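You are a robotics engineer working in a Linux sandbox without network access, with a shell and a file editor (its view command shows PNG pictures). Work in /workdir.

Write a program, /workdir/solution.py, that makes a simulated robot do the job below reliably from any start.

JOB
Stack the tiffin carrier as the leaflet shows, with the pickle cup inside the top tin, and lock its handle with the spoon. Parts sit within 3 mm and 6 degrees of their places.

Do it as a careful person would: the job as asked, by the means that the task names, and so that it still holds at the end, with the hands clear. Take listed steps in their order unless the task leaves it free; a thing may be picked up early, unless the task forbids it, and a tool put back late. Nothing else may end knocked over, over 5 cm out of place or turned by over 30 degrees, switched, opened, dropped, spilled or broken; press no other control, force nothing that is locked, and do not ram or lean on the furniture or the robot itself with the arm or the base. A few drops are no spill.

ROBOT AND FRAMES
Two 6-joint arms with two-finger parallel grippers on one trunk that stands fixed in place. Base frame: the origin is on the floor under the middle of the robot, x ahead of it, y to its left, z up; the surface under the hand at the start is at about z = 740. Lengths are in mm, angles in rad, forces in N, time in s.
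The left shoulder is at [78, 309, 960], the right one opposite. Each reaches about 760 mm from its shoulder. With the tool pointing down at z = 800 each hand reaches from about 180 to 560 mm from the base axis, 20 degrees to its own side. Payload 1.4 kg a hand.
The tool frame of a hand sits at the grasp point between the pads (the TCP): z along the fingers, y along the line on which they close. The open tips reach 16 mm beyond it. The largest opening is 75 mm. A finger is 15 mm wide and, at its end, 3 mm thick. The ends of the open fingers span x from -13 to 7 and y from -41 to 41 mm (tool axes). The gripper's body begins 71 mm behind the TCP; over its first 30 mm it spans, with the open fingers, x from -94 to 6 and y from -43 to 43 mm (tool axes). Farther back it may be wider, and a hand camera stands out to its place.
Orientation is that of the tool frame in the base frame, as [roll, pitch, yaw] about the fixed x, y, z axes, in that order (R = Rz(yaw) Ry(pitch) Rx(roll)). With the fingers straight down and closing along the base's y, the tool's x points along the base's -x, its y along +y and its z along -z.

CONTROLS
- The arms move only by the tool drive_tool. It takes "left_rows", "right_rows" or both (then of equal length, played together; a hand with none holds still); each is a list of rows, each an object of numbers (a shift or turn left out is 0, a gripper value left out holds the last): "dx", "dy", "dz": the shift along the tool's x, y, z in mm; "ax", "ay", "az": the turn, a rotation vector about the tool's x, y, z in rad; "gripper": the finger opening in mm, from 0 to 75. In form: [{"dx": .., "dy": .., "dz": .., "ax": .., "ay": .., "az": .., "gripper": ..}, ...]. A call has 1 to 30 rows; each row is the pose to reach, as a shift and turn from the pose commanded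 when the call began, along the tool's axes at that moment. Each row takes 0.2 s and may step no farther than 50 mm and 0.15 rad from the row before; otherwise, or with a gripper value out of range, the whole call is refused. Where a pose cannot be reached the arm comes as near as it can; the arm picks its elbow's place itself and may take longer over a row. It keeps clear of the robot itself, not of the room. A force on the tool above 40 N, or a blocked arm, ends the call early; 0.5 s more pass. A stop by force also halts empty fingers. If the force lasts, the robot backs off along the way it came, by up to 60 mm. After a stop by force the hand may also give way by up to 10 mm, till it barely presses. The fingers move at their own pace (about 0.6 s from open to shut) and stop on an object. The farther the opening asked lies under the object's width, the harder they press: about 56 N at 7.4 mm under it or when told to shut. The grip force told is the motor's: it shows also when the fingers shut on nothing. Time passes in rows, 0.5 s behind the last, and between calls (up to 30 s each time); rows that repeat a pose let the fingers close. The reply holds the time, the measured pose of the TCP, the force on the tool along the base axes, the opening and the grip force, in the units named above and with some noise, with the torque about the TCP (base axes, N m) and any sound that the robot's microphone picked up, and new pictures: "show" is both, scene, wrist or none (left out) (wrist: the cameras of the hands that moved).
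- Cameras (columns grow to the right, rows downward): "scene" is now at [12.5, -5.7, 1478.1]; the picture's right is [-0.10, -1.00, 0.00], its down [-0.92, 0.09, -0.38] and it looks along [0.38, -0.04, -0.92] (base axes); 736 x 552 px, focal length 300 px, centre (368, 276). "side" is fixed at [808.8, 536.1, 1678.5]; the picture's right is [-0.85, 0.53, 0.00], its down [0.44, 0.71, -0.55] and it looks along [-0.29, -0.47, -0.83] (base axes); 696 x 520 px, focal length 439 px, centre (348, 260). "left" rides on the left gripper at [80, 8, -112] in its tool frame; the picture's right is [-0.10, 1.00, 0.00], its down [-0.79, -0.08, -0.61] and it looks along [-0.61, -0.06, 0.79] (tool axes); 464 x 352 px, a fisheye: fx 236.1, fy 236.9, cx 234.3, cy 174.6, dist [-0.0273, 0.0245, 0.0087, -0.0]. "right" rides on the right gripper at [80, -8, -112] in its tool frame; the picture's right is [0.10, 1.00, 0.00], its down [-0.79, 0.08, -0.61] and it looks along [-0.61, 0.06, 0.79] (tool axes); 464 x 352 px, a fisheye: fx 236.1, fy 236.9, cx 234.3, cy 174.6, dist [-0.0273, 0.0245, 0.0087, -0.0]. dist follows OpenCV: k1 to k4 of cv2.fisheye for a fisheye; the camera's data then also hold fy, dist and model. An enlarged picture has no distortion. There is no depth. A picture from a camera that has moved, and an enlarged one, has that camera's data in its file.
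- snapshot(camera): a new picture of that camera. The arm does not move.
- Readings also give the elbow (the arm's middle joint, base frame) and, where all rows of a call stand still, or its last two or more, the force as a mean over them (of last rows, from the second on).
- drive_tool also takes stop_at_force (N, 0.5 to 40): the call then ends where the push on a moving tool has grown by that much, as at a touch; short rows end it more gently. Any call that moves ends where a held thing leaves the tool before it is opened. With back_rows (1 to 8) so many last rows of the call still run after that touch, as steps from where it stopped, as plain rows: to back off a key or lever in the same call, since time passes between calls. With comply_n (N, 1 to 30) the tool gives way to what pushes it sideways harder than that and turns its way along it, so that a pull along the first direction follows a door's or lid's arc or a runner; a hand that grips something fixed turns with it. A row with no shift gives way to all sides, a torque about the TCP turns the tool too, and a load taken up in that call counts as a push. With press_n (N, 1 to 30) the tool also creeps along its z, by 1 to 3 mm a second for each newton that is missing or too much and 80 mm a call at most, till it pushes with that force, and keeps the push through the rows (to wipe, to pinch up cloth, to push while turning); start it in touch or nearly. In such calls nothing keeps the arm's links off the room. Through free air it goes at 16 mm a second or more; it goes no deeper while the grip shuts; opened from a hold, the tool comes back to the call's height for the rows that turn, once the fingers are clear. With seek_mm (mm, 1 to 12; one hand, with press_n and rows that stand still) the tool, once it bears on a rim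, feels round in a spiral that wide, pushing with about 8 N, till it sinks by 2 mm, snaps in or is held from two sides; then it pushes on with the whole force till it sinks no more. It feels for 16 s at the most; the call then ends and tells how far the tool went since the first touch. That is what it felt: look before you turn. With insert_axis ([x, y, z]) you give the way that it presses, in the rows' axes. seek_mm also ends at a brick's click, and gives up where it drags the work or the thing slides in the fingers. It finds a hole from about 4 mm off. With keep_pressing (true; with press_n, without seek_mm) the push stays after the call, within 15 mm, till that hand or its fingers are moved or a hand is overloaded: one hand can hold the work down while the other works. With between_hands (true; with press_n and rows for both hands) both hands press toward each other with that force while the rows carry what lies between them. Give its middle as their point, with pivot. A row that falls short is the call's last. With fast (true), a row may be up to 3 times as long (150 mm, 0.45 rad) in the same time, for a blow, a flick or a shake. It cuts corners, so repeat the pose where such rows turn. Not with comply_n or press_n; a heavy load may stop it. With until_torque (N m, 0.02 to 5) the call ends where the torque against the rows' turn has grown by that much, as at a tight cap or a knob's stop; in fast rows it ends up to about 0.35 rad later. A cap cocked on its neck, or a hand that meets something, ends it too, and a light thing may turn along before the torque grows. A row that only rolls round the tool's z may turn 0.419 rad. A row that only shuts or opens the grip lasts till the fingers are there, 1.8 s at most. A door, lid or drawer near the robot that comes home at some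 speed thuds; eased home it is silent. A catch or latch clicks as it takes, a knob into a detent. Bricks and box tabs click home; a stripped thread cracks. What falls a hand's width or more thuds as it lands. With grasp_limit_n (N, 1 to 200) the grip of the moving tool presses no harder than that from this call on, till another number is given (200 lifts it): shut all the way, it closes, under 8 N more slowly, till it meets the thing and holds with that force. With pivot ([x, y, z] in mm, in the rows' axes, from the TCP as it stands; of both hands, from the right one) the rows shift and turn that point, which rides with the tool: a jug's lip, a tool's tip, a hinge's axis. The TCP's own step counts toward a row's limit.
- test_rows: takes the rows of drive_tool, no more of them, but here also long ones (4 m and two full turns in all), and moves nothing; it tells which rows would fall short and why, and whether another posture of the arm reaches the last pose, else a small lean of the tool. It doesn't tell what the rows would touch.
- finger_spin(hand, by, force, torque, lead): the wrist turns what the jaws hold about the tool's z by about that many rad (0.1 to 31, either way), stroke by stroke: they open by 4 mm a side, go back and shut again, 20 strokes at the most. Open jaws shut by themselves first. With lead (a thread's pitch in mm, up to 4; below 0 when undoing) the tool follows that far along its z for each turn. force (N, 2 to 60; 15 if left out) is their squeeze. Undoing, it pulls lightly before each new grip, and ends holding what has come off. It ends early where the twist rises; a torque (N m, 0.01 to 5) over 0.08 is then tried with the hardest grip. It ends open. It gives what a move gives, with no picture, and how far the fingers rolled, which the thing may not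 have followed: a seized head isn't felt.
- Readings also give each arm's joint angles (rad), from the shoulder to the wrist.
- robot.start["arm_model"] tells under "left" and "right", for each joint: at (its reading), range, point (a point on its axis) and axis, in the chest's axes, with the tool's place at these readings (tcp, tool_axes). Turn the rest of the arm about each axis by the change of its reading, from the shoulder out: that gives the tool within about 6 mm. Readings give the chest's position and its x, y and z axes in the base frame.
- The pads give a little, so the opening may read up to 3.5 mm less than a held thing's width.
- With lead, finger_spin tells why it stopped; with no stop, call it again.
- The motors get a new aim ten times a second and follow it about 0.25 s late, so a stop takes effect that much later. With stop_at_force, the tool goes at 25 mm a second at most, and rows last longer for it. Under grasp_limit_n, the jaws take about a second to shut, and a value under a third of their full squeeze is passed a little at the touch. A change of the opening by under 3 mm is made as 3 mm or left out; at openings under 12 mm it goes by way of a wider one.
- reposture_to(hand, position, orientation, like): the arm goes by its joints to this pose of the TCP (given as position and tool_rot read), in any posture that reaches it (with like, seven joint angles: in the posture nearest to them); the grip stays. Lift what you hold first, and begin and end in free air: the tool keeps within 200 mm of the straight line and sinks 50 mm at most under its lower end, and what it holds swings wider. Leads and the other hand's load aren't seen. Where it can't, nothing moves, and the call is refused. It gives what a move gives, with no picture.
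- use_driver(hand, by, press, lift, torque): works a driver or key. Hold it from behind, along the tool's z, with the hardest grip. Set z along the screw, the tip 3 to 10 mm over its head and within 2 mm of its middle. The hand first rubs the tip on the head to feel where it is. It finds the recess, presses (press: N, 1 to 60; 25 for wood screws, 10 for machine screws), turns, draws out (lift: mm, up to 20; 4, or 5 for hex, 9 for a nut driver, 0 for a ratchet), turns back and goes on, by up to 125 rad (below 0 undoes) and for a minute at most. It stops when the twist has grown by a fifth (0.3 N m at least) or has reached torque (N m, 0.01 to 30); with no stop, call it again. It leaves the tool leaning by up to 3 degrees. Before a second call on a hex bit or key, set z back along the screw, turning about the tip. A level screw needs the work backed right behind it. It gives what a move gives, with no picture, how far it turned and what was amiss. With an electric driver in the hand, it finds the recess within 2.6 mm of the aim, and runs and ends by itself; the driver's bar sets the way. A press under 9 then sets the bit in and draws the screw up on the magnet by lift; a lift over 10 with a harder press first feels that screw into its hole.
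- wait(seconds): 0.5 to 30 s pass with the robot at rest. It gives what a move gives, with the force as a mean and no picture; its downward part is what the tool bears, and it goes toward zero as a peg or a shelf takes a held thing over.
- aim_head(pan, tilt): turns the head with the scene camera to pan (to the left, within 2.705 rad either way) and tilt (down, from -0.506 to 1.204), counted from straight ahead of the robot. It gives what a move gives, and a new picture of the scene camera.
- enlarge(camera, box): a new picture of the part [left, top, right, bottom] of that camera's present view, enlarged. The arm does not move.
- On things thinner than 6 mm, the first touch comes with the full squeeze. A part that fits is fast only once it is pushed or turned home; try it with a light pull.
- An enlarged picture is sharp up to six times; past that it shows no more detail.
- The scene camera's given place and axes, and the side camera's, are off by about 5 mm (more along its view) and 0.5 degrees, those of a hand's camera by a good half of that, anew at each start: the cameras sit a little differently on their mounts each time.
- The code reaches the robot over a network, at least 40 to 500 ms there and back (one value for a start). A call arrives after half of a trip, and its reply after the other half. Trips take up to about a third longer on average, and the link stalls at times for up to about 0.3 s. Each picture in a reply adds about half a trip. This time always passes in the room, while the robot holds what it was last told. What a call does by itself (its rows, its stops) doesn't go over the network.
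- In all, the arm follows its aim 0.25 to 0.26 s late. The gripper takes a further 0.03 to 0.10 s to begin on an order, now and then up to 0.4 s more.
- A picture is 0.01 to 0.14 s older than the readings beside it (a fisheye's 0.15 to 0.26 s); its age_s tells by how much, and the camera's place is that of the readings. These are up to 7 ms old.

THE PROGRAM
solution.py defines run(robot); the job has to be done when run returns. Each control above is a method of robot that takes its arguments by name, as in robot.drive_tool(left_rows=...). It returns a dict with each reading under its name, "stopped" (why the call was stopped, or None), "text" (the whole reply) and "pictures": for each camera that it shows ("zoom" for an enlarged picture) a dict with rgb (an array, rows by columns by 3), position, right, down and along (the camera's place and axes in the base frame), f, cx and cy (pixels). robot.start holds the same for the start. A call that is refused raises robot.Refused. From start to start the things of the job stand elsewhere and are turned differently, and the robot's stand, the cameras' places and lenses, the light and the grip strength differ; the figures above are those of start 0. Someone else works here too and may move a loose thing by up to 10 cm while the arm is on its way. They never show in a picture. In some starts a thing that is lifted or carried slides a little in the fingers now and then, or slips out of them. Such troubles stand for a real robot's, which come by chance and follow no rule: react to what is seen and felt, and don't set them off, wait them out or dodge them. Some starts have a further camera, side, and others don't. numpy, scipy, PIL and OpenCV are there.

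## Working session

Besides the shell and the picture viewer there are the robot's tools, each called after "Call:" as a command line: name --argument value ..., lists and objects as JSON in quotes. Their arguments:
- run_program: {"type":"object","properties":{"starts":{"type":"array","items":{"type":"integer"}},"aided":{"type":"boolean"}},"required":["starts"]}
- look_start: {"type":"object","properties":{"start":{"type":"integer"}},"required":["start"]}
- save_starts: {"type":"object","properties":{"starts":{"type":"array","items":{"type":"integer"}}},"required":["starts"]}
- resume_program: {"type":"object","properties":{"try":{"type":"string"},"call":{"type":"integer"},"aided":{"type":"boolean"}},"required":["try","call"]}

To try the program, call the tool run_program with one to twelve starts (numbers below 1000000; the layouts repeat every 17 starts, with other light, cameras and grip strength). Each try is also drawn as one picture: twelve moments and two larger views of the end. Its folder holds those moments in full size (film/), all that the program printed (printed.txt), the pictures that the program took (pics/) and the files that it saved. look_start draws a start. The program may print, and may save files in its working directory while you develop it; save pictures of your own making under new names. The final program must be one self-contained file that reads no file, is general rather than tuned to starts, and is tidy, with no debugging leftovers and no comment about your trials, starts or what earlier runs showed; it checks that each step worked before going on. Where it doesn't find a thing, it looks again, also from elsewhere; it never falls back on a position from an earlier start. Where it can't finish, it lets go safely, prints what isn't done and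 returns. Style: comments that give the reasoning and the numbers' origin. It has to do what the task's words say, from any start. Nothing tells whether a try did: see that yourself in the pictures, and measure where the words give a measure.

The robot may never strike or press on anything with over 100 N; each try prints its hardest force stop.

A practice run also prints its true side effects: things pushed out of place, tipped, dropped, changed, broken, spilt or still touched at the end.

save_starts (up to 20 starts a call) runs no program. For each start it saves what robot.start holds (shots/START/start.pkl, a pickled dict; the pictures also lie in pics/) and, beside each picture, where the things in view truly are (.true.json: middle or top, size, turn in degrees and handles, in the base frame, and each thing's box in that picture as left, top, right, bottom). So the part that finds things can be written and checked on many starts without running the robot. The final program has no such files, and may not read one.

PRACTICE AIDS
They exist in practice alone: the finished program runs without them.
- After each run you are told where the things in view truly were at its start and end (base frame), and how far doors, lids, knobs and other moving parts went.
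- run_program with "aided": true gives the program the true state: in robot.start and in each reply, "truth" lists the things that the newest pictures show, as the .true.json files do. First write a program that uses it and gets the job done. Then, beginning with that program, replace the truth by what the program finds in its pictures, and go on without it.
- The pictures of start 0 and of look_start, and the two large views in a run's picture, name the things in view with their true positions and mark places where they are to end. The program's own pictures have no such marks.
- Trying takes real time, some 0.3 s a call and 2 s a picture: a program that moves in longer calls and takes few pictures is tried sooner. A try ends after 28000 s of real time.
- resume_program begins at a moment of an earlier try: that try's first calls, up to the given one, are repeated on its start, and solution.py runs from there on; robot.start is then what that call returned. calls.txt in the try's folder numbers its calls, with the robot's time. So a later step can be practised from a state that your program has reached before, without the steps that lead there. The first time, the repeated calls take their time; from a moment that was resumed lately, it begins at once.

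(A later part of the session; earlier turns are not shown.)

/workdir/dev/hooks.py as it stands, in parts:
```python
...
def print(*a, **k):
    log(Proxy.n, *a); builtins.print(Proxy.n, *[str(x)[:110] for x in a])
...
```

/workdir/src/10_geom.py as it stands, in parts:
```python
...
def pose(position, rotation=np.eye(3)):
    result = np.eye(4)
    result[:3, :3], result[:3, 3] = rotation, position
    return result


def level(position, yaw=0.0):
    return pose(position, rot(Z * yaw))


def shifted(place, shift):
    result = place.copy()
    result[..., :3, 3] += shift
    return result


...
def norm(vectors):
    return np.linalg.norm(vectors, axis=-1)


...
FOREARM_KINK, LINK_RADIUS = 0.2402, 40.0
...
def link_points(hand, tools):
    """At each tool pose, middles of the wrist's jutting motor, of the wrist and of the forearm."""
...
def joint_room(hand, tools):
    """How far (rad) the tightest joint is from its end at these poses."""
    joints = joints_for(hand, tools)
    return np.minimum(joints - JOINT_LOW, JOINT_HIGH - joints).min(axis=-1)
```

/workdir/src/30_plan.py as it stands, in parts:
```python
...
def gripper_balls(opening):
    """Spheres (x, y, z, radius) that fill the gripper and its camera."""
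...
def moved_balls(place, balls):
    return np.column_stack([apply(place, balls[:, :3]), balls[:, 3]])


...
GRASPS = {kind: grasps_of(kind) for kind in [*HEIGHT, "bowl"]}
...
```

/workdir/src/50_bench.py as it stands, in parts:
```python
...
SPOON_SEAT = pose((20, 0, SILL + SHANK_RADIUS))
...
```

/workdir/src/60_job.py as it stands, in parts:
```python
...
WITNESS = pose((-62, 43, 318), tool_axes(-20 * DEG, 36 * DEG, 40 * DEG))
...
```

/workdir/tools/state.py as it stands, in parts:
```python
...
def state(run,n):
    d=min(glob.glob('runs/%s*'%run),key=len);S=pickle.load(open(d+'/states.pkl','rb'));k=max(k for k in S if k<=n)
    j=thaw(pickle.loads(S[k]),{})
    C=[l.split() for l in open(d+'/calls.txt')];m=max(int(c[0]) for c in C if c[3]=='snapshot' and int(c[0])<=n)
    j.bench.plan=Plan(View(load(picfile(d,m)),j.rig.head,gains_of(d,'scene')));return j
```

```bash
cd /workdir; cat src/30_plan.py
```

```text
# ---------------------------------------------------------------- planning
# The gripper's shape, in tool axes, is from the task's figures and from side views: a
# finger is a triangle with a 12 mm tip at z = 16, upright on its +x side and slanting on
# the other, and it thickens from 3 mm at the tip to 26 mm at its root.


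def finger_section(z):
    """A finger's least x and its thickness at this z."""
    return (np.interp(z, (-64, -50, -31, 16), (-94, -90, -50, -7)),
            np.interp(z, (-55, -12, 16), (26, 8, 3)))


def corners(middle, half):
    return np.add(middle, np.multiply(half, list(itertools.product((-1, 1), repeat=3))))


def drum(radius, low, high, middle=(0, 0, 0)):
    return np.vstack([ring(radius, z, 0, count=20)[:, :3] for z in (low, high)]) + middle


def gripper_balls(opening):
    """Spheres (x, y, z, radius) that fill the gripper and its camera."""
    balls = []
    for z in (13, 6, -2, -11, -21, -32, -44, -56):
        back, thickness = finger_section(z)
        radius = max(thickness / 2, 3)
        for x in np.linspace(back + radius, 5 - radius, int((5 - back) / (1.2 * radius + 5)) + 1):
            balls += [(x, s * (opening + thickness) / 2, z, radius) for s in (-1, 1)]
    balls += [(x, y, -79, 14) for x in np.linspace(-83, -5, 6) for y in (-30, -10, 10, 30)]
    balls += [(-44, 0, z, 32) for z in (-110, -135, -166)]
    balls += [(x, 0, -124, 11) for x in range(-5, 75, 14)] + [(89, 0, -124, 25)]
    return np.array(balls, float)


def gripper_bodies(opening, fingers_only=False):
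    """Convex bodies, 2 mm oversize, that cover the gripper in a picture."""
    bodies = []
    for s, levels in itertools.product((-1, 1), ((18, -12), (-12, -31), (-31, -50, -66))):
        bodies.append(np.array([(x, s * y, z) for z in levels
                                for x in (finger_section(z)[0] - 2, 7)
                                for y in (opening / 2 - 1, opening / 2 + 2 + finger_section(z)[1])]))
    bodies.append(corners((-44, 0, -79), (52, 46, 15)))
    if not fingers_only:
        bodies += [drum(33, -200, -90, (-44, 0, 0)), corners((30, 0, -124), (50, 13, 8)),
                   corners((89, 0, -124), (20, 24, 20))]
    return bodies


def link_bodies(hand, tool):
    """Convex bodies that cover the wrist and the forearm in a picture."""
    ball = LINK_RADIUS * unit(np.array(list(itertools.product((-1, 0, 1), repeat=3))))
    motor, wrist, _, end, *_, elbow = link_points(hand, tool[None])[0]
    return [ball + motor] + [np.vstack([ball + end, ball + other]) for other in (wrist, elbow)]


def part_body(kind):
    """Points whose hull holds the part."""
    if kind == "handle":
        return np.vstack([corners((0, 0, 2.5), (71, 14, 2.5)), corners((0, 0, 23), (9, 32, 23))])
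    if kind == "spoon":
        return np.vstack([corners((0, 0, 0), (100, 2.5, 2.5)), corners((BOWL, 0, -2), (15, 14, 3))])
    body = drum(RADIUS[kind], 0, HEIGHT[kind])
    if kind == "tin":
        return np.vstack([body, corners((0, 0, 36), (64, 11, 7))])
    if kind == "frame":
        return np.vstack([body, corners((0, 0, POST_TOP), (60, 7, 0))])
    return body


def part_balls(kind):
    if kind == "spoon":
        rim = drum(1, 0, 0)[:20:2] * [17, 10, 0] + BOWL * X
        return np.array([(x, 0, 0, 4) for x in np.linspace(-96, 50, 10)] + [(*p, 5) for p in rim])
    if kind == "handle":
        return np.array([(x, y, 5, 6) for x in np.linspace(-66, 66, 9) for y in (-9, 9)]
                        + [(0, y, z, 10) for y in (-24, 24) for z in (10, 36)])
    points = [drum(RADIUS[kind] - 6, 7, max(HEIGHT[kind] - 7, 7)), [(0, 0, 7)]]
    if kind == "tin":
        points.append(corners((0, 0, 36), (58, 5, 0))[::2])
    if kind == "frame":
        points.append([(x, 0, z) for x in (-POST_X, POST_X) for z in range(30, 180, 20)])
    return np.pad(np.vstack(points), ((0, 0), (0, 1)), constant_values=7.0)


def moved_balls(place, balls):
    return np.column_stack([apply(place, balls[:, :3]), balls[:, 3]])


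def laden_balls(opening, kind, in_hand):
    return np.vstack([gripper_balls(opening), moved_balls(in_hand, part_balls(kind))])


class Solid:
    """An obstacle: a box, or with a bore an upright tube (bore 0: a cylinder)."""

    def __init__(self, place, middle, half, bore=None):
        self.place, self.half, self.bore = place @ pose(middle), np.array(half, float), bore

    def distance(self, points):
        local = np.abs((points - self.place[:3, 3]) @ self.place[:3, :3])
        if self.bore is None:
            beyond = local - self.half
        else:
            radius = np.hypot(local[..., 0], local[..., 1])
            wall = np.maximum(radius - self.half[0], self.bore - radius)
            beyond = np.stack([wall, local[..., 2] - self.half[2]], axis=-1)
        return norm(np.maximum(beyond, 0)) + np.minimum(beyond.max(axis=-1), 0)


def block(x0, x1, y0, y1, z0, z1):
    low, high = np.array([x0, y0, z0]), np.array([x1, y1, z1])
    return Solid(np.eye(4), (low + high) / 2, (high - low) / 2)


def part_solids(kind, place):
    if kind == "handle":
        return [Solid(place, (0, 0, 2.5), (71, 14, 2.5)), Solid(place, (0, 0, 23), (9, 32, 23))]
    if kind == "spoon":
        return [Solid(place, (0, 0, -8), (100, 20, 14))]  # with the rest under it
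    radius, half = RADIUS[kind], HEIGHT[kind] / 2
    solids = [Solid(place, Z * half, (radius, radius, half), 53 if kind == "tin" else 0)]
    for s in (-1, 1):
        if kind == "tin":
            solids.append(Solid(place, (59 * s, 0, 36), (5, 11, 7)))
        if kind == "frame":
            solids.append(Solid(place, (POST_X * s, 0, POST_TOP / 2), (1.5, 7, POST_TOP / 2)))
    return solids


def plate_moved(ahead):
    """The robot's mounting plate, which overhangs the table's near edge."""
    return block(-80, PLATE_FRONT + ahead, -440, 440, 785, 860)


# The plate, the head column and the arms' feet, from the cameras' pictures.
PLATE_FRONT = 162
ROBOT = [plate_moved(0), Solid(np.eye(4), (0, 0, 1200), (50, 50, 400), 0)]
ROBOT += [Solid(np.eye(4), foot, (50, 50, 120), 0) for foot in ARM_FOOT.values()]


def least_gaps(points, radii, solids):
    """For each set of balls, the least gap to the obstacles, up to 60 mm."""
    gaps, middles = np.full(len(points), 60.0), points.mean(axis=1)
    extent = (norm(points - middles[:, None]) + radii).max()
    for solid in solids:
        near = solid.distance(middles) < extent + 60
        if near.any():
            gaps[near] = np.minimum(gaps[near], (solid.distance(points[near]) - radii).min(axis=1))
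    return gaps


def off_plate(readings, opening):
    """The poses, moved just so far off the robot's plate that the robot doesn't stop short."""
    balls = gripper_balls(opening)
    points, radii = apply(readings, balls[:, :3]), np.minimum(balls[:, 3], 13)  # no oversize here
    gaps = np.array([least_gaps(points + step, radii, ROBOT[:1]) for step in (0 * X, X, Y, Z)])
    return shifted(readings, (np.maximum(3 - gaps[0], 0) * (gaps[1:] - gaps[0])).T)


def clearance(hand, tools, balls, solids):
    """At each tool pose, the least gap that the arm and the balls on its tool leave."""
    points, radii = apply(tools, balls[:, :3]), balls[:, 3]
    # Fingertips and held parts may come right down to the table; larger balls may not.
    over_table = (points[..., 2] - radii - TABLE + np.where(radii < 13, 25, 0)).min(axis=1)
    return np.minimum.reduce([over_table, least_gaps(points, radii, solids),
                              least_gaps(link_points(hand, tools), LINK_RADIUS, solids)])


class Grasp:
    """A way to hold a part. Grasps of one family differ only by the part's symmetry."""

    def __init__(self, kind, family, point, depth, yaw, lean, cost, roll=0.0, span=None):
        """The fingers' lowest corner lies depth under the point, their overlap centred on it."""
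        self.family, self.cost = (family, lean), cost
        self.width, self.opening = span or SPANS[kind]
        axes = tool_axes(yaw, lean, roll)
        down, ahead = rot(Y * lean) @ Z, rot(Y * lean) @ X
        outline = np.array([(5, 0, -64), (5, 0, 16), (-7, 0, 16), (-50, 0, -31)], float)
        rise = (outline[1] - outline) @ down
        middle = (np.interp(depth, rise[1::-1], outline[1::-1] @ ahead)
                  + np.interp(depth, rise[1:], outline[1:] @ ahead)) / 2
        self.pad = middle * ahead + (outline[1] @ down - depth) * down
        self.tool = pose(point - axes @ self.pad, axes)  # in the part's axes
        # The way in has two stops: just over the part, and before that one drawn back along
        # the fingers, from where the hand's camera sees the part beyond the fingertips.
        top = POST_TOP if kind == "frame" else HEIGHT[kind]
        back = -Z / np.cos(lean)
        over = (back if kind == "frame" else -down) * (top - point[2] + depth + 8)
        self.way_in = np.array([pose(over + 32 * back), pose(over), np.eye(4)])


# The opening that the fingers read on each part, and the opening with which they come to it.
SPANS = {"tin": (3.2, 22), "frame": (2.7, 24), "lid": (18.4, 36), "cup": (44.5, 58),
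         "handle": (17.5, 38), "spoon": (4.5, 15)}


def grasps_of(kind):
    """Ways to hold a part, each with a cost; a strong lean is for reach only."""
    def leans(*degrees, best=15):
        return [(d * DEG, ((d - best) / 22) ** 2) for d in degrees]

    grasps, half_turns = [], (0, np.pi)
    if kind == "tin":  # by the wall, clear of the lugs
        for angle, flip, way, (lean, cost) in itertools.product(
                np.arange(50, 131, 10) * DEG, half_turns, (-1, 1), leans(0, 10, 20, 30, 40, 50)):
            grasps.append(Grasp(kind, (angle, way), rot(Z * (angle + flip)) @ (54, 0, 41), 15,
                                angle + flip + way * np.pi / 2, lean, cost))
    elif kind == "frame":  # by a post's faces or its edges, under the window
        for flip, (lean, cost) in itertools.product(half_turns, leans(0, 10, 20, 30, 40, 50)):
            post = rot(Z * flip) @ (POST_X, 0, 150)
            for yaw in (-90, 90):
                grasps.append(Grasp(kind, yaw, post, 16, flip + yaw * DEG, lean, cost))
            for yaw in (0, 180):
                grasps.append(Grasp(kind, yaw, post, 16, flip + yaw * DEG, lean, cost + 2,
                                    span=(13.5, 36)))
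    elif kind in ROUND:  # the lid by its knob, the cup across
        z, depth = (10.5, 5.5) if kind == "lid" else (19, 8)
        for yaw, (lean, cost) in itertools.product(
                np.arange(0, 360, 10) * DEG, leans(10, 20, 30, 38)):
            grasps.append(Grasp(kind, None, Z * z, depth, yaw, lean, cost))
    elif kind == "bowl":
        # The spoon by its bowl's rim, where it can pivot up and down. The fingers have to meet
        # it squarely: 20 degrees askew, it rolls out from between them. Upright, they hide it.
        for roll, (lean, cost) in itertools.product((-5, 0, 5), leans(0, 10, 20, 30, best=30)):
            grasps.append(Grasp("spoon", roll, X * BOWL, 13, np.pi, lean,
                                cost + abs(roll) / 3, roll * DEG, span=(26.5, 42)))
    elif kind == "handle":  # by the top of the arch, across it or from end to end
        for flip, (lean, cost) in itertools.product(half_turns, leans(0, 10, 20, 30, 40, best=5)):
            grasps += [Grasp(kind, "across", Z * 41, 9, flip + np.pi / 2, lean, cost),
                       Grasp(kind, "along", Z * 39, 8, flip, lean, cost + 3, span=(63, 75))]
    else:
        # The spoon by its shank, as near the bowl as the rest's block at x = 31 allows; rolled
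        # where the robot's plate is in the way. It may be let go 7.5 degrees off the flat on
        # which it lay, and still settles on that; so much a family spans. The wrist can't roll
        # at the stack as far as the last family does, which leaves the spoon on its next flat.
        families = [(roll, roll - 7.5) for roll in np.arange(-30, 8, 7.5)] + [(-15, -45, -52.5)]
        for rolls, (lean, cost) in itertools.product(families, leans(0, 10, 20, 30, best=22)):
            grasps += [Grasp(kind, rolls, X * 18, 4.5, np.pi, lean, cost + ((roll + 8) / 25) ** 2,
                             -roll * DEG) for roll in rolls]
    return grasps


GRASPS = {kind: grasps_of(kind) for kind in [*HEIGHT, "bowl"]}
LEAST_ROOM, LEAST_GAP = 0.14, 5.0  # rad to a joint's end, mm to an obstacle


def strain(hand, sweeps, balls, solids):
    """Cost of each of many short moves (moves, poses, 4, 4); infinite where one can't be made.

    The tool is up to 6 degrees from where it reads, so joints need room left to correct that.
    """
    room = joint_room(hand, sweeps).min(axis=1)
    cost = np.full(len(sweeps), np.inf)
    able = room > LEAST_ROOM
    if able.any():
        gap = clearance(hand, sweeps[able].reshape(-1, 4, 4), balls, solids)
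        gap = gap.reshape(able.sum(), -1).min(axis=1)
        bend = joints_for(hand, sweeps[able])[..., 2].min(axis=1)
        spare = (UPPER_ARM + FOREARM) * (1 - np.cos(bend / 2))  # reach left, in mm
        cost[able] = np.where((gap > LEAST_GAP) & (spare > 18),
                              3 * np.exp((LEAST_ROOM - room[able]) / 0.09)
                              + 4 * np.exp((LEAST_GAP - np.maximum(gap, 0)) / 6)
                              + 4 * np.exp((18 - spare) / 12), np.inf)
    return cost


def own_cost(_, grasp):
    return grasp.cost


def best_by_family(hand, kind, place, solids, entry=None, further_cost=lambda *_: 0):
    """For each family, (cost, grasp) of its best grasp on a part at this place.

    entry lists the shifts from the place through which the held part has to come to it.
    """
    best = {}
    for opening in {grasp.opening for grasp in GRASPS[kind]}:
        grasps = [grasp for grasp in GRASPS[kind] if grasp.opening == opening]
        sweeps = place @ np.array([grasp.tool @ grasp.way_in for grasp in grasps])
        if entry is not None:
            ends = np.vstack([entry, 0 * Z])
            sweeps = np.stack([shifted(sweeps[:, -1], shift)
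                               for shift in [*ends, *(ends[1:] + ends[:-1]) / 2]], axis=1)
        for grasp, cost in zip(grasps, strain(hand, sweeps, gripper_balls(opening), solids)):
            lowest = best.get(grasp.family, (np.inf,))[0]
            if cost < lowest and (cost := cost + further_cost(hand, grasp)) < lowest:
                best[grasp.family] = cost, grasp
    return best


def swung(hand, a, b, count):
    """Poses from a to b that swing round the arm's foot, which keeps them in its reach."""
    ends = []
    for tool in (a, b):
        wrist = apply(tool, WRIST_IN_TOOL[None])[0] - ARM_FOOT[hand]
        swing = np.arctan2(wrist[1], wrist[0])
        angles = Rotation.from_matrix(rot(-Z * swing) @ tool[:3, :3] @ FINGERS_DOWN).as_euler("ZXY")
        ends.append([swing, norm(wrist[:2]), wrist[2], *angles])
    swing, out, up, yaw, roll, pitch = np.linspace(*ends, count).T
    axes = Rotation.from_euler("ZXY", np.c_[yaw + swing, roll, pitch]).as_matrix() @ FINGERS_DOWN
    tools = np.tile(np.eye(4), (count, 1, 1))
    tools[:, :3, :3] = axes
    tools[:, :3, 3] = (ARM_FOOT[hand] + np.c_[out * np.cos(swing), out * np.sin(swing), up]
                       - axes @ WRIST_IN_TOOL)
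    return tools


def effort(tools):
    """Running length of a chain of poses, a radian counting as 300 mm."""
    turns = rotvec(tools[1:, :3, :3] @ np.swapaxes(tools[:-1, :3, :3], 1, 2))
    steps = np.maximum(norm(np.diff(tools[:, :3, 3], axis=0)), 300 * norm(turns))
    return np.r_[0, np.cumsum(steps)]


def paced(chain, stride):
    """Poses along a chain, stride mm apart at most, starting and ending gently."""
    along = effort(chain)
    count = int(np.ceil(along[-1] / stride))
    steps = np.ones(1) if count < 2 else np.r_[0.4, np.ones(count - 1), 0.55, 0.25]
    rows = []
    for length in np.cumsum(steps) / steps.sum() * along[-1]:
        index = np.interp(length, along, np.arange(len(chain)))
        low = min(int(index), len(chain) - 2)
        rows.append(between(chain[low], chain[low + 1], index - low))
    return rows


def route(hand, start, goal, balls, solids):
    """A chain of poses from start to goal, raised and drawn in where it must be, or None."""
    def leg(a, b):
        return swung(hand, a, b, int(effort(swung(hand, a, b, 5))[-1] / 12) + 2)

    def detours(end):
        inward = unit((ARM_FOOT[hand] - end[:3, 3]) * [1, 1, 0])
        rises = {0} | {z - end[2, 3] for z in (860, 915, 950, 980, 1010) if z > end[2, 3]}
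        sidesteps = [inward * back for back in (0, 60, 130, 220, -60)]
        sidesteps += [X * 80 + Y * 140 * np.sign(ARM_FOOT[hand][1])]  # round the back of a post
        ways = [leg(end, shifted(end, Z * up + step)) for up in sorted(rises) for step in sidesteps]
        for way in ways:
            gaps = clearance(hand, way, balls, solids)
            if joint_room(hand, way).min() > room and gaps.min() > min(gaps[0], 20) - 4:
                yield way, gaps[3:].min(initial=60) + 10  # near its ends, less has to do

    room = min(joint_room(hand, np.array([start, goal])).min() - 0.02, 0.05)
    pairs = sorted(itertools.product(detours(start), detours(goal)), key=lambda pair: norm(np.diff(
        np.array([start, *(way[-1] for way, _ in pair), goal])[:, :3, 3], axis=0)).sum())
    best, best_gap = None, 8.0
    for (leaving, first_gap), (arriving, last_gap) in pairs:
        if min(first_gap, last_gap) <= best_gap:
            continue
        middle = leg(leaving[-1], arriving[-1])
        if joint_room(hand, middle).min() > room:
            gap = min(first_gap, clearance(hand, middle, balls, solids).min(), last_gap)
            if gap > best_gap:
                best, best_gap = np.concatenate([leaving, middle, arriving[::-1]]), gap + 1
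            if gap > 26:  # covers the arm's sag and the cameras' error together
                break
    return best
```

```bash
cd /workdir; cat src/50_bench.py; cat tools/t_two.py; cat tools/lg.sh
```

```text
# ------------------------------------------------------------------- bench
# The leaflet's steps, each with the height of the seated part's foot over the table.

LAYERS = [("tin", 5.0), ("lid", 35.3), ("tin", 51.4), ("lid", 81.7), ("tin", 97.8),
          ("cup", 102.5), ("lid", 128.1), ("handle", 148.1)]
# The spoon lies on the windows' sills; the leaflet shows its shank centred on the stack.
SPOON_SEAT = pose((20, 0, SILL + SHANK_RADIUS))
PLATE = corners((35, 0, 850), (128, 445, 0))  # hides the table's near edge from the head


def hanging(pitch):
    """From its seat, the spoon with its bowl sunk till the first window's top holds it."""
    corner = np.array([POST_X - 1.5, 0, SILL + WINDOW]) - SPOON_SEAT[:3, 3]
    return pose(corner, rot(pitch * Y)) @ pose((-corner[0], 0, -SHANK_RADIUS))


def settled(place):
    """The pose of the spoon in the posts, with its roll put right.

    The bowl's underside adds to its outline, so the head reads the roll a little high. The shank
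    lies on one of its twelve flats, unless it is level and leans on the windows' sides.
    """
    roll = 0.88 * roll_of(place) - DEG
    off_flat = wrap(roll - 15 * DEG, 30 * DEG)
    if abs(off_flat) < 2.5 * DEG or abs(place[2, 0]) > 5 * DEG:
        roll -= off_flat
    return place @ pose(0 * X, rot((roll - roll_of(place)) * X))


class Part:
    def __init__(self, kind, place):
        self.kind, self.place = kind, place

    @property
    def body(self):
        return apply(self.place, part_body(self.kind))

    @property
    def out_from_plate(self):
        """The shift that it needs in order to rise past the robot's plate."""
        return X * max(PLATE_FRONT + 37 - self.body[:, 0].min(), 0) / 2

    def distance(self, place):
        return norm(self.place[:2, 3] - place[:2, 3])


class Bench:
    """What is known of the table: where the parts are, and what the arms must keep off."""

    def __init__(self, rig):
        self.rig = rig
        self.frame, self.loose = None, []
        self.layers = []  # the seated parts, in the frame's axes
        self.plan = Plan(rig.overview())
        self.table = self.plan.table_bounds()
        if self.table is None:
            raise Setback("the table isn't in view")
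        # Walls may stand just beyond the table's edges.
        _, far, right, left = self.table
        self.fixtures = ROBOT + [block(far + 30, 2000, -2000, 2000, 0, 2000),
                                 block(-500, 2000, -2000, right - 40, 0, 2000),
                                 block(-500, 2000, left + 40, 2000, 0, 2000)]
        self.rest = []  # the spoon's rest, taken to be under the spoon where that is first seen

    @property
    def stack(self):
        return [Part(part.kind, self.frame.place @ part.place) for part in self.layers]

    def solids(self, without=None):
        """Obstacles: everything but one part."""
        parts = [part for part in [self.frame, *self.stack, *self.loose]
                 if part not in (None, without)]
        rest = [] if without and without.kind == "spoon" else self.rest
        return self.fixtures + rest + [solid for part in parts
                                       for solid in part_solids(part.kind, part.place)]

    def stack_body(self, layers):
        """In the frame's axes, what so many layers hide of it; its posts stand outside them."""
        tops = [z + HEIGHT[kind] for kind, z in LAYERS[:layers] if kind in ("tin", "lid")]
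        return [drum(RADIUS["tin"] + 0.5, 8, max(tops))] if tops else []

    def hiders(self, part):
        """In the part's axes, the bodies of the stack that may stand in front of it."""
        if part is self.frame:
            return self.stack_body(len(self.layers))
        if part.kind != "spoon" or part.place[2, 3] < TABLE + 100:
            return []
        bodies = [corners((x, 0, 165), (2, 7.5, 12)) for x in (-POST_X, POST_X)]
        bodies += [corners((0, 0, 190), (10, 33, 5)), corners((0, -28, 172), (10, 5, 19))]  # arch
        return [apply(inv(part.place) @ self.frame.place, body) for body in bodies]

    def tin_round(self, part):
        """The stacked tin in which this lid or cup has its foot, or None."""
        return next((tin for tin in self.stack if tin.kind == "tin" and part.kind in ROUND
                     and tin.distance(part.place) < 40
                     and 0 < part.place[2, 3] - tin.place[2, 3] < HEIGHT["tin"]), None)

    def model(self, part, close=False):
        """Which edges a part shows depends on what is round it, and on how close the camera is."""
        low = part.place[2, 3] < TABLE + 45
        if part.kind == "spoon" and low and close:
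            return "spoon on table"
        if part.kind == "tin" and low and not close and self.frame.distance(part.place) < 30:
            return "tin on frame"
        return part.kind + " in tin" * bool(self.tin_round(part))

    def examine(self, kind, guess, span=22, spread=STANDING, turn=None, riders=(), camera="scene"):
        """A close look at what may be a part."""
        view = self.rig.enlarged(camera, Part(kind, guess).body, span + 14)
        turn = turn or (90 * DEG if kind in ("tin", "frame") else 8 * DEG)
        lying = np.eye(4)
        if kind == "spoon":
            beside = np.array(list(itertools.product(range(-35, 26, 12), (-11, 11), [-8])))
            on_rest = view.shows_wood(apply(guess, beside)).mean() > 0.2  # one side may be hidden
            lying = ON_REST if on_rest else OFF_REST
            guess = standing(kind, guess, view.eye, lying=lying)
        close = camera != "scene"
        fit = locate(self.model(Part(kind, guess), close), guess, view, span, spread, turn, riders,
                     [] if close else [PLATE])
        if close:  # a hand's height and tilt are less sure than the table's
            fit.place = standing(kind, fit.place, view.eye, lying=lying)
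        if kind in ("tin", "lid"):  # their rims are alike, so the colour inside has to agree
            inside = view.project(apply(fit.place, ring(35, HEIGHT[kind], 0)[:, :3]))
            red, green, _ = np.median(sample(view.rgb, inside), axis=0)
            if (green > 1.45 * red) != (kind == "lid"):  # a lid's is twice as strong
                return Fit(guess)
        return fit

    def first_survey(self):
        """Finds the parts and tall things, and corrects the head camera's pose by them.

        The frame's posts show its tilt, and the parts' feet its height.
        """
        self.find_frame(UNLEVELLED)
        self.find_loose(UNLEVELLED)
        eye = self.rig.head[:3, 3]
        fix = pose(eye, turn_onto(self.frame.place[:3, 2], Z)) @ pose(-eye)
        feet = [(fix @ part.place)[2, 3] for part in [self.frame, *self.loose]
                if part.kind in ("frame", "tin", "lid")]
        fix = shifted(fix, Z * (TABLE - np.median(feet)))
        self.rig.head = self.plan.view.place = fix @ self.rig.head
        for part in [self.frame, *self.loose]:
            part.place = standing(part.kind, fix @ part.place, self.rig.head[:3, 3])
        for near, _, right, left in self.plan.tall_things(self.table):
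            self.fixtures.append(block(near, 2000, right, left, TABLE, TABLE + 280))

    def find_loose(self, spread=STANDING):
        """Looks over the table; a part that lies where it was known to isn't examined anew."""
        self.plan = Plan(self.rig.overview())
        known, self.loose = self.loose, []
        wanted = [kind for kind, _ in LAYERS[len(self.layers):]] + ["spoon"]
        guesses = {kind: self.plan.candidates(kind, wanted.count(kind) + 3)
                   for kind in ("lid", "tin", "handle", "cup", "spoon") if kind in wanted}
        self.loose = [part for part in known
                      if any(part.distance(guess) < 9 for guess in guesses.get(part.kind, ()))]
        for kind in guesses:
            for guess in guesses[kind]:
                if (len(self.parts_of(kind)) < wanted.count(kind)
                        and not self.behind_stack(guess)
                        and all(part.distance(guess) > 30 for part in self.loose)):
                    fit = self.examine(kind, guess, spread=spread)
                    if convincing(kind, fit):
                        self.loose.append(Part(kind, fit.place))
        for part in known:  # one that shows nowhere else may just be hidden
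            if (len(self.parts_of(part.kind)) < wanted.count(part.kind)
                    and all(other.distance(part.place) > 30 for other in self.loose)):
                self.loose.append(part)
        self.note_rest()

    def find_under(self, hand, kind):
        """Looks for a part on the table under a hand's camera."""
        x, y, _ = self.rig.camera(hand)[:3, 3]
        plan = Plan(self.rig.enlarged(hand, corners((x + 70, y, TABLE), (110, 330, 0)), 0))
        for guess in plan.candidates(kind, 3):
            fit = self.examine(kind, guess, spread=FREE, camera=hand)
            if convincing(kind, fit) and self.frame.distance(fit.place) > 60:
                self.loose.append(Part(kind, fit.place))
                break
        self.note_rest()

    def behind_stack(self, place):
        view = self.plan.view
        bodies = self.stack_body(len(self.layers)) + [drum(RADIUS["frame"], 0, 8)]
        return view.covered(view.project(place[None, :3, 3]),
                            [apply(self.frame.place, body) for body in bodies])[0]

    def note_rest(self):
        for spoon in self.parts_of("spoon"):
            self.rest = self.rest or [Solid(spoon.place, (-5, 0, -9), (50, 20, 12))]

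    def parts_of(self, kind):
        return [part for part in self.loose if part.kind == kind]

    def forget(self, part):
        self.loose = [other for other in self.loose if other is not part]

    def find_frame(self, spread=UPRIGHT):
        """Finds the frame; of its two like poses, that whose y points away from the head."""
        riders = self.stack_body(len(self.layers) + 1) if self.frame else []
        best = self.frame and self.examine("frame", self.frame.place, 20, spread, 30 * DEG, riders)
        if not best or best.share < 0.62:
            # It is new to us or has been moved: whatever tops it shows where to look.
            self.plan = Plan(self.rig.overview())
            tops = [("frame", 0.0)] + [layer for layer in LAYERS[:len(self.layers) + 1]
                                       if layer[0] in ("tin", "lid")]
            for kind, lift in tops[-2:] if self.frame else tops[:1]:
                for guess in self.plan.candidates(kind, 5, lift):
                    if not best or best.share < 0.8:
                        fit = self.examine("frame", shifted(guess, -Z * lift), 22, spread,
                                           riders=riders)
                        best = fit if not best or fit.seen > best.seen else best
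        if not best or not best.good:
            raise Setback("the frame isn't in view")
        place = matched("frame", best.place, self.facing_head(best.place[:3, 3]))
        self.frame = self.frame or Part("frame", place)
        self.frame.place = place

    def facing_head(self, spot):
        x, y, _ = spot - self.rig.head[:3, 3]
        return level(spot, np.arctan2(y, x) - np.pi / 2)

    def seat(self):
        """Where the next layer belongs. A tin has some play, and its lid and cup go by it."""
        kind, z = LAYERS[len(self.layers)]
        tins = [part.place[:3, 3] * [1, 1, 0] for part in self.layers if part.kind == "tin"]
        play = tins[-1] * {"lid": 1, "cup": 0.5}.get(kind, 0) if tins else 0 * Z
        return self.frame.place @ pose(play + Z * z)

    def next_layer(self):
        """The next layer's part if it is on the stack, well seated or not; else None."""
        kind, seat = LAYERS[len(self.layers)][0], self.seat()
        span, spread = (32, spreads(50, 1, 1, 1)) if kind == "cup" else (15, FREE)
        for lift in (0,) if kind == "cup" else (0, 22):
            fit = self.examine(kind, shifted(seat, Z * lift), span, spread, 20 * DEG)
            if (fit.share > 0.6 and self.frame.distance(fit.place) < span
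                    and fit.place[2, 3] > seat[2, 3] - 8):
                return Part(kind, matched(kind, fit.place, seat))
        return None

    def accept(self, part):
        """Counts the next layer's part as stacked if it is well within 3 mm and 6 degrees."""
        seat = self.seat()
        shift, turn = offset(seat, part.place)
        # Distance is what the camera judges worst, so the place is taken at the seat's height.
        place = standing(part.kind, part.place, self.rig.head[:3, 3], seat[2, 3])
        # Only the cup is free to stand off centre; what is down and level is held by its seat.
        seated = (norm(offset(seat, place)[0]) < (1.8 if part.kind == "cup" else 3.8)
                  and shift[2] < (5 if part.kind == "handle" else 2.5)  # black looks 2 mm nearer
                  and norm(turn[:2]) < (2.5 if part.kind == "handle" else 1.6) * DEG)
        if seated:
            self.layers.append(Part(part.kind, inv(self.frame.place) @ place))
        return seated

    def cup_has_slid(self):
        """If the cup is on top, looks whether it is still in place; if not, it is next again."""
        if not self.layers or self.layers[-1].kind != "cup":
            return False
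        self.layers.pop()
        cup = self.next_layer()
        return not (cup and self.accept(cup))

    def spoon_seat(self):
        return self.frame.place @ SPOON_SEAT

    def spoon_in_posts(self):
        """The spoon if it is in a post's window, home or not; else None."""
        seat, best = self.spoon_seat(), Fit(None)
        # Through one window only, it hangs over the handle's end, and may tip the handle too.
        lies = [(seat @ pose(short * X), spreads(50, 0.3, 0.3, 5, roll=8)) for short in (3, 27)]
        lies += [(seat @ hanging(pitch * DEG) @ pose(short * X), spreads(50, 2, 3, 5, roll=8))
                 for pitch in (17, 26) for short in (45, 68)]
        view = self.rig.enlarged("scene", np.vstack([Part("spoon", g).body for g, _ in lies]), 15)
        for rolls in ((-15, 0, 15), (-45, 45), (-75, 75)):  # the likeliest first
            for (guess, spread), roll in itertools.product(lies, rolls):
                bodies = [apply(guess, body) for body in self.hiders(Part("spoon", guess))]
                guess = guess @ pose(0 * X, rot(roll * DEG * X))
                fit = locate("spoon", guess, view, 18, spread, 10 * DEG, bodies=bodies)
                guess = guess @ pose((inv(guess) @ fit.place)[0, 3] * X)  # slid through the window
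                fit = refine(fit.place, [("spoon", view, bodies)], spread, (1.6, 1.0, 0.8), guess)
                best = fit if fit.seen > best.seen and fit.place[2, 2] > 0 else best
            if best.share > 0.8:
                break
        return Part("spoon", settled(best.place)) if convincing("spoon", best) else None

    def free_spots(self, part, keep_off):
        """Places of bare table with room for the part, 190 mm or more from keep_off."""
        room = norm(part_body(part.kind)[:, :2]).max() + 22
        spots = np.stack(np.meshgrid(Plan.XS, Plan.YS, [TABLE], indexing="ij"), -1)[::6, ::6, 0]
        x, y = spots[..., 0], spots[..., 1]
        # A tin's wall mirrors the table and passes for it, so the known parts are kept off too.
        free = np.minimum.reduce([self.plan.free_radius()[::6, ::6]] + [
            solid.distance(spots) for other in [self.frame, *self.loose] if other is not part
            for solid in part_solids(other.kind, other.place)])
        return spots[(250 < x) & (x < 620) & (abs(y) < 640)
                     & (norm(spots[..., :2] - keep_off[:2, 3]) > 190)
                     & ((free > room) | (norm(spots[..., :2] - part.place[:2, 3]) < 13))]


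def convincing(kind, fit):
    """Other things pass for a rim far more easily than for the handle or the spoon."""
    return fit.share > {"handle": 0.48, "spoon": 0.55}.get(kind, 0.68) and fit.seen > 0.45


def standing(kind, place, eye, floor=TABLE, lying=None):
    """The pose slid along the line of sight till the part stands level on a floor."""
    if lying is None:
        lying = np.eye(4) if kind != "spoon" else ON_REST if place[2, 3] > TABLE + 10 else OFF_REST
    rim = Z * HEIGHT[kind] * (kind in RADIUS)
    middle = apply(place, rim[None])[0]
    middle += (middle - eye) * (floor + lying[2, 3] - place[2, 3]) / (middle - eye)[2]
    return level((*middle[:2], floor), yaw_of(place)) @ lying


def matched(kind, place, other):
    """Of the poses that look alike by the part's symmetry, the one turned most like other."""
    turn = wrap(yaw_of(other) - yaw_of(place))
    return spun(place, turn if kind in ROUND else np.round(turn / np.pi) * np.pi)
exec(open('/workdir/tools/state.py').read())
def allballs(h,T,o): return np.vstack([moved_balls(T,gripper_balls(o)),np.pad(link_points(h,T[None])[0],((0,0),(0,1)),constant_values=LINK_RADIUS)])
for x,y in ((390,-50),(350,0),(420,0),(345,70)):
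    F=level((x,y,740),np.arctan2(y,x-12)-np.pi/2);A=allballs('left',F@WITNESS,75);o=[]
    for g in GRASPS['bowl']:
        if g.family[0]==0:
            T=F@SPOON_SEAT@g.tool;B=allballs('right',T,27);D=norm(A[:,None,:3]-B[None,:,:3])-A[:,3:]-B[:,3];i,j=np.unravel_index(D.argmin(),D.shape)
            c=[strain('right',(F@SPOON_SEAT@P@g.tool@g.way_in)[None],gripper_balls(42),ROBOT)[0] for P in (np.eye(4),hanging(17*DEG)@pose(49*X,rot(15*DEG*X)))]
            print((x,y),'lean %.0f gap %.0f'%(g.family[1]/DEG,D.min()),i-len(A),j-len(B),apply(inv(F),A[i:i+1,:3])[0].round(),apply(inv(F),B[j:j+1,:3])[0].round(),np.array(c))
#!/bin/bash
# lg.sh RUN n0 n1 : compact log lines
python3 - "$@" <<'P'
import sys,re,glob
f=glob.glob('/workdir/runs/%s*'%sys.argv[1]);f=min(f,key=len)+'/log.txt';a,b=int(sys.argv[2]),int(sys.argv[3]);n=0
for l in open(f):
    m=re.match(r'\s*(?:TAKE|grip|SEATED\?|!!|force)?\s*(\d+) ',l)
    if m: n=int(m.group(1))
    if a<=n<=b: print(re.sub(r'\.(?=[ \]])','',re.sub(r' +',' ',l.rstrip())).replace('[ ','[').replace(' ]',']').replace('-0 ','0 ').replace('-0]','0]')[:190])
P
```

```bash
cd /workdir; cat tools/state.py; cat > tools/t_two.py <<'E'
exec(open('/workdir/tools/state.py').read())
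def allballs(h,T,o): return np.vstack([moved_balls(T,gripper_balls(o)),np.pad(link_points(h,T[None])[0],((0,0),(0,1)),constant_values=LINK_RADIUS)])
for name,W in (('now',WITNESS),('back30',WITNESS@pose(-30*Z)),('-x30',shifted(WITNESS,-30*X)),('-x20 y15',shifted(WITNESS,-20*X+15*Y)),('y30',shifted(WITNESS,30*Y)),('shut',WITNESS)):
  for x,y in ((397,-53),(350,0),(345,70)):
    F=level((x,y,740),np.arctan2(y,x-12)-np.pi/2);A=allballs('left',F@W,0 if name=='shut' else 75);o=[]
    for g in GRASPS['bowl']:
        if g.family[0]==0:
            T=F@SPOON_SEAT@g.tool;B=allballs('right',T,27);D=norm(A[:,None,:3]-B[None,:,:3])-A[:,3:]-B[:,3];i,j=np.unravel_index(D.argmin(),D.shape)
            o.append(round(D.min()))
    print(name,(x,y),o,'room %.2f'%joint_room('left',(F@W)[None]).min())
E
python3 tools/t_two.py; tools/lg.sh 044_start108 640 700 | grep -v spoon_in_posts | tail -40
```

```text
exec(open('/workdir/tools/lib.py').read())
for f in sorted(glob.glob('src/[4-9]*.py')): exec(compile(open(f).read(),f,'exec'))
_h=open('dev/hooks.py').read();exec(_h[_h.index('def thaw'):_h.index('for _n in')])
def state(run,n):
    d=min(glob.glob('runs/%s*'%run),key=len);S=pickle.load(open(d+'/states.pkl','rb'));k=max(k for k in S if k<=n)
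    j=thaw(pickle.loads(S[k]),{})
    C=[l.split() for l in open(d+'/calls.txt')];m=max(int(c[0]) for c in C if c[3]=='snapshot' and int(c[0])<=n)
    j.bench.plan=Plan(View(load(picfile(d,m)),j.rig.head,gains_of(d,'scene')));return j
now (397, -53) [26, 55, 88, 114] room 0.54
now (350, 0) [24, 53, 86, 114] room 0.63
now (345, 70) [27, 57, 90, 114] room 0.68
back30 (397, -53) [49, 76, 109, 140] room 0.49
back30 (350, 0) [47, 75, 107, 140] room 0.59
back30 (345, 70) [51, 79, 111, 140] room 0.63
-x30 (397, -53) [54, 84, 117, 143] room 0.47
-x30 (350, 0) [53, 83, 116, 143] room 0.55
-x30 (345, 70) [56, 86, 119, 143] room 0.59
-x20 y15 (397, -53) [49, 78, 110, 133] room 0.48
-x20 y15 (350, 0) [48, 76, 108, 133] room 0.56
-x20 y15 (345, 70) [51, 79, 112, 133] room 0.59
y30 (397, -53) [39, 63, 94, 114] room 0.51
y30 (350, 0) [38, 62, 92, 114] room 0.59
y30 (345, 70) [40, 65, 96, 114] room 0.63
shut (397, -53) [32, 65, 97, 111] room 0.54
shut (350, 0) [30, 63, 97, 111] room 0.63
shut (345, 70) [34, 68, 97, 111] room 0.68
 654 watch spoon 0.87/0.25 [379.2 -114.6 903.5] t4.1 y-98 d[-0.7 4.7 0.3] r[-0.4 0.2 -1.6] F[-3 1 0] T 390 -117 896 y-96 t6
 655 stereo spoon 0.79/0.33 [383.3 -114.6 897.4] t6.6 y-96 d[4.1 0 -6.1] r[2.5 -0.3 1.7] F[-3 1 0] T 390 -117 896 y-96 t6
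 tip [-55.9 -0.8 10.9] bowl [122 3.5 -9.2] rot [1.3 6.5 1.3] shown 76
 655 watch frame 0.74/0.44 [389.9 -51.4 740.2] t0.1 y-97 d[0 0 0] r[0 0 0] F[-3 1 0] T 397 -53 740 y83 t0
 659 watch spoon 0.95/0.28 [382.7 -118.1 897.5] t1.3 y-99 d[1.3 -0.4 0.1] r[-0.2 0 -1.6] F[0 0 -1] T 389 -121 897 y-98 t3
 660 stereo spoon 0.81/0.32 [382.2 -118.2 898.4] t3.0 y-97 d[-0.6 -0.1 0.8] r[2.3 -0.4 1.6] F[0 0 -1] T 389 -121 897 y-98 t3
 tip [-52.6 0.8 5.4] bowl [126.2 0.8 -3.1] rot [1.3 2.7 0] shown 74
 660 watch frame 0.78/0.45 [389.9 -51.4 740.2] t0.1 y-97 d[0 0 0] r[0 0 0] F[0 0 -1] T 397 -53 740 y83 t0
 662 watch spoon 0.96/0.28 [382 -117.6 897.8] t1.5 y-98 d[0.4 -0.9 0] r[0.1 0 -0.3] F[-3 -1 0] T 389 -120 897 y-97 t2
 663 stereo spoon 0.82/0.33 [381.9 -117.6 898.1] t1.7 y-97 d[-0.2 0 0.3] r[0.3 0 0.2] F[-3 -1 0] T 389 -120 897 y-97 t2
 tip [-53.2 0.4 2] bowl [125.8 0.4 -0.9] rot [1.4 0.9 0] shown 80
 663 watch frame 0.82/0.45 [389.9 -51.4 740.2] t0.1 y-97 d[0 0 0] r[0 0 0] F[-3 -1 0] T 397 -53 740 y83 t0
 668 watch spoon 0.97/0.28 [384 -98.1 897.1] t1.4 y-98 d[0.4 1.8 0.1] r[0.1 0 -0.3] F[0 0 0] T 390 -101 897 y-97 t2
 669 stereo spoon 0.79/0.27 [383.2 -98.2 898.3] t1.8 y-97 d[-0.8 -0.1 1.2] r[1 -0.1 0.6] F[0 0 0] T 390 -101 897 y-97 t2
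 tip [-72.6 -1.2 2.6] bowl [106.3 -0.5 -1.1] rot [1.4 1.2 0.2] shown 68
 669 watch frame 0.81/0.45 [390 -51.4 740.2] t0.1 y-97 d[0 0 0] r[0 0 0] F[0 0 0] T 397 -53 740 y83 t0
 673 watch spoon 0.93/0.27 [383.5 -100.7 898.2] t1.4 y-98 d[-0.2 -0.7 0] r[0 0 -0.1] F[1 0 0] T 391 -103 896 y-98 t2
 674 stereo spoon 0.78/0.28 [383.8 -100.7 897.8] t1.5 y-98 d[0.3 0 -0.4] r[0.1 0 0.1] F[1 0 0] T 391 -103 896 y-98 t2
 tip [-70.3 0.3 0.8] bowl [108.7 -0.2 -0.5] rot [1.5 0.4 -0.2] shown 80
 674 watch frame 0.79/0.43 [389.9 -51.4 740.2] t0.1 y-97 d[0 0 0] r[0 0 0] F[1 0 0] T 397 -53 740 y83 t0
 676 watch spoon 0.90/0.24 [386.5 -87.1 899] t1.6 y-97 d[0.5 -0.2 0.1] r[0 0 -0.1] F[-3 -3 -1] T 393 -89 898 y-98 t2
 677 stereo spoon 0.82/0.27 [386.1 -86.9 899.7] t1.8 y-98 d[-0.4 0.3 0.6] r[-1.3 0.2 -0.9] F[-3 -3 -1] T 393 -89 898 y-98 t2
 tip [-84.3 2 0.3] bowl [94.7 -0.5 3.3] rot [1.6 -1 -0.8] shown 65
 677 watch frame 0.83/0.45 [389.9 -51.4 740.2] t0.1 y-97 d[0 0 0] r[0 0 0] F[-3 -3 -1] T 397 -53 740 y83 t0
 !! 680 None ['right hand out of reach, approached as far as the arm can: row 1 (row 1: the arm would meet the other arm; short by 4.0 mm and 0.017 rad)']
680 Trying again: the right arm was stopped: out of reach
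 grip 681 42 -> 42.2 shift [-10.5 7.4 -4] skew [6.5 -3.7 -1.2] sag [-0.6 -4.6 5.5 -7.9 -2.8 5.5] F [-2.6 -1.3 -0.5]
 !! 682 None ['right hand out of reach, approached as far as the arm can: row 3 (row 3: the arm would meet the other arm; short by 5.0 mm and 0.0 rad)']
682 Trying again: the right arm was stopped: out of reach
 !! 683 None ['right hand out of reach, approached as far as the arm can: row 2 (row 2: the arm would meet the other arm; short by 10.0 mm and 0.0 rad)']
683 Trying again: the right arm was stopped: out of reach
 !! 684 None ['right hand out of reach, approached as far as the arm can: row 2 (row 2: the arm would meet the other arm; short by 8.0 mm and 0.0 rad)']
684 Trying again: the right arm was stopped: out of reach
 !! 685 None ['right hand out of reach, approached as far as the arm can: row 2 (row 2: the arm would meet the other arm; short by 6.0 mm and 0.0 rad)']
685 Trying again: the right arm was stopped: out of reach
 !! 686 None ['right hand out of reach, approached as far as the arm can: row 3 (row 3: the arm would meet the other arm; short by 7.0 mm and 0.0 rad)']
686 Trying again: the right arm was stopped: out of reach
 !! 687 None ['right hand out of reach, approached as far as the arm can: row 5 (row 5: the arm would meet the other arm; short by 4.0 mm and 0.0 rad)']
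 reposture 689 [381.8 -165.7 949.3] [381.5, -165.9, 948.4] None
691 Not done, as the right arm was stopped: out of reach Still to go on: spoon.
```

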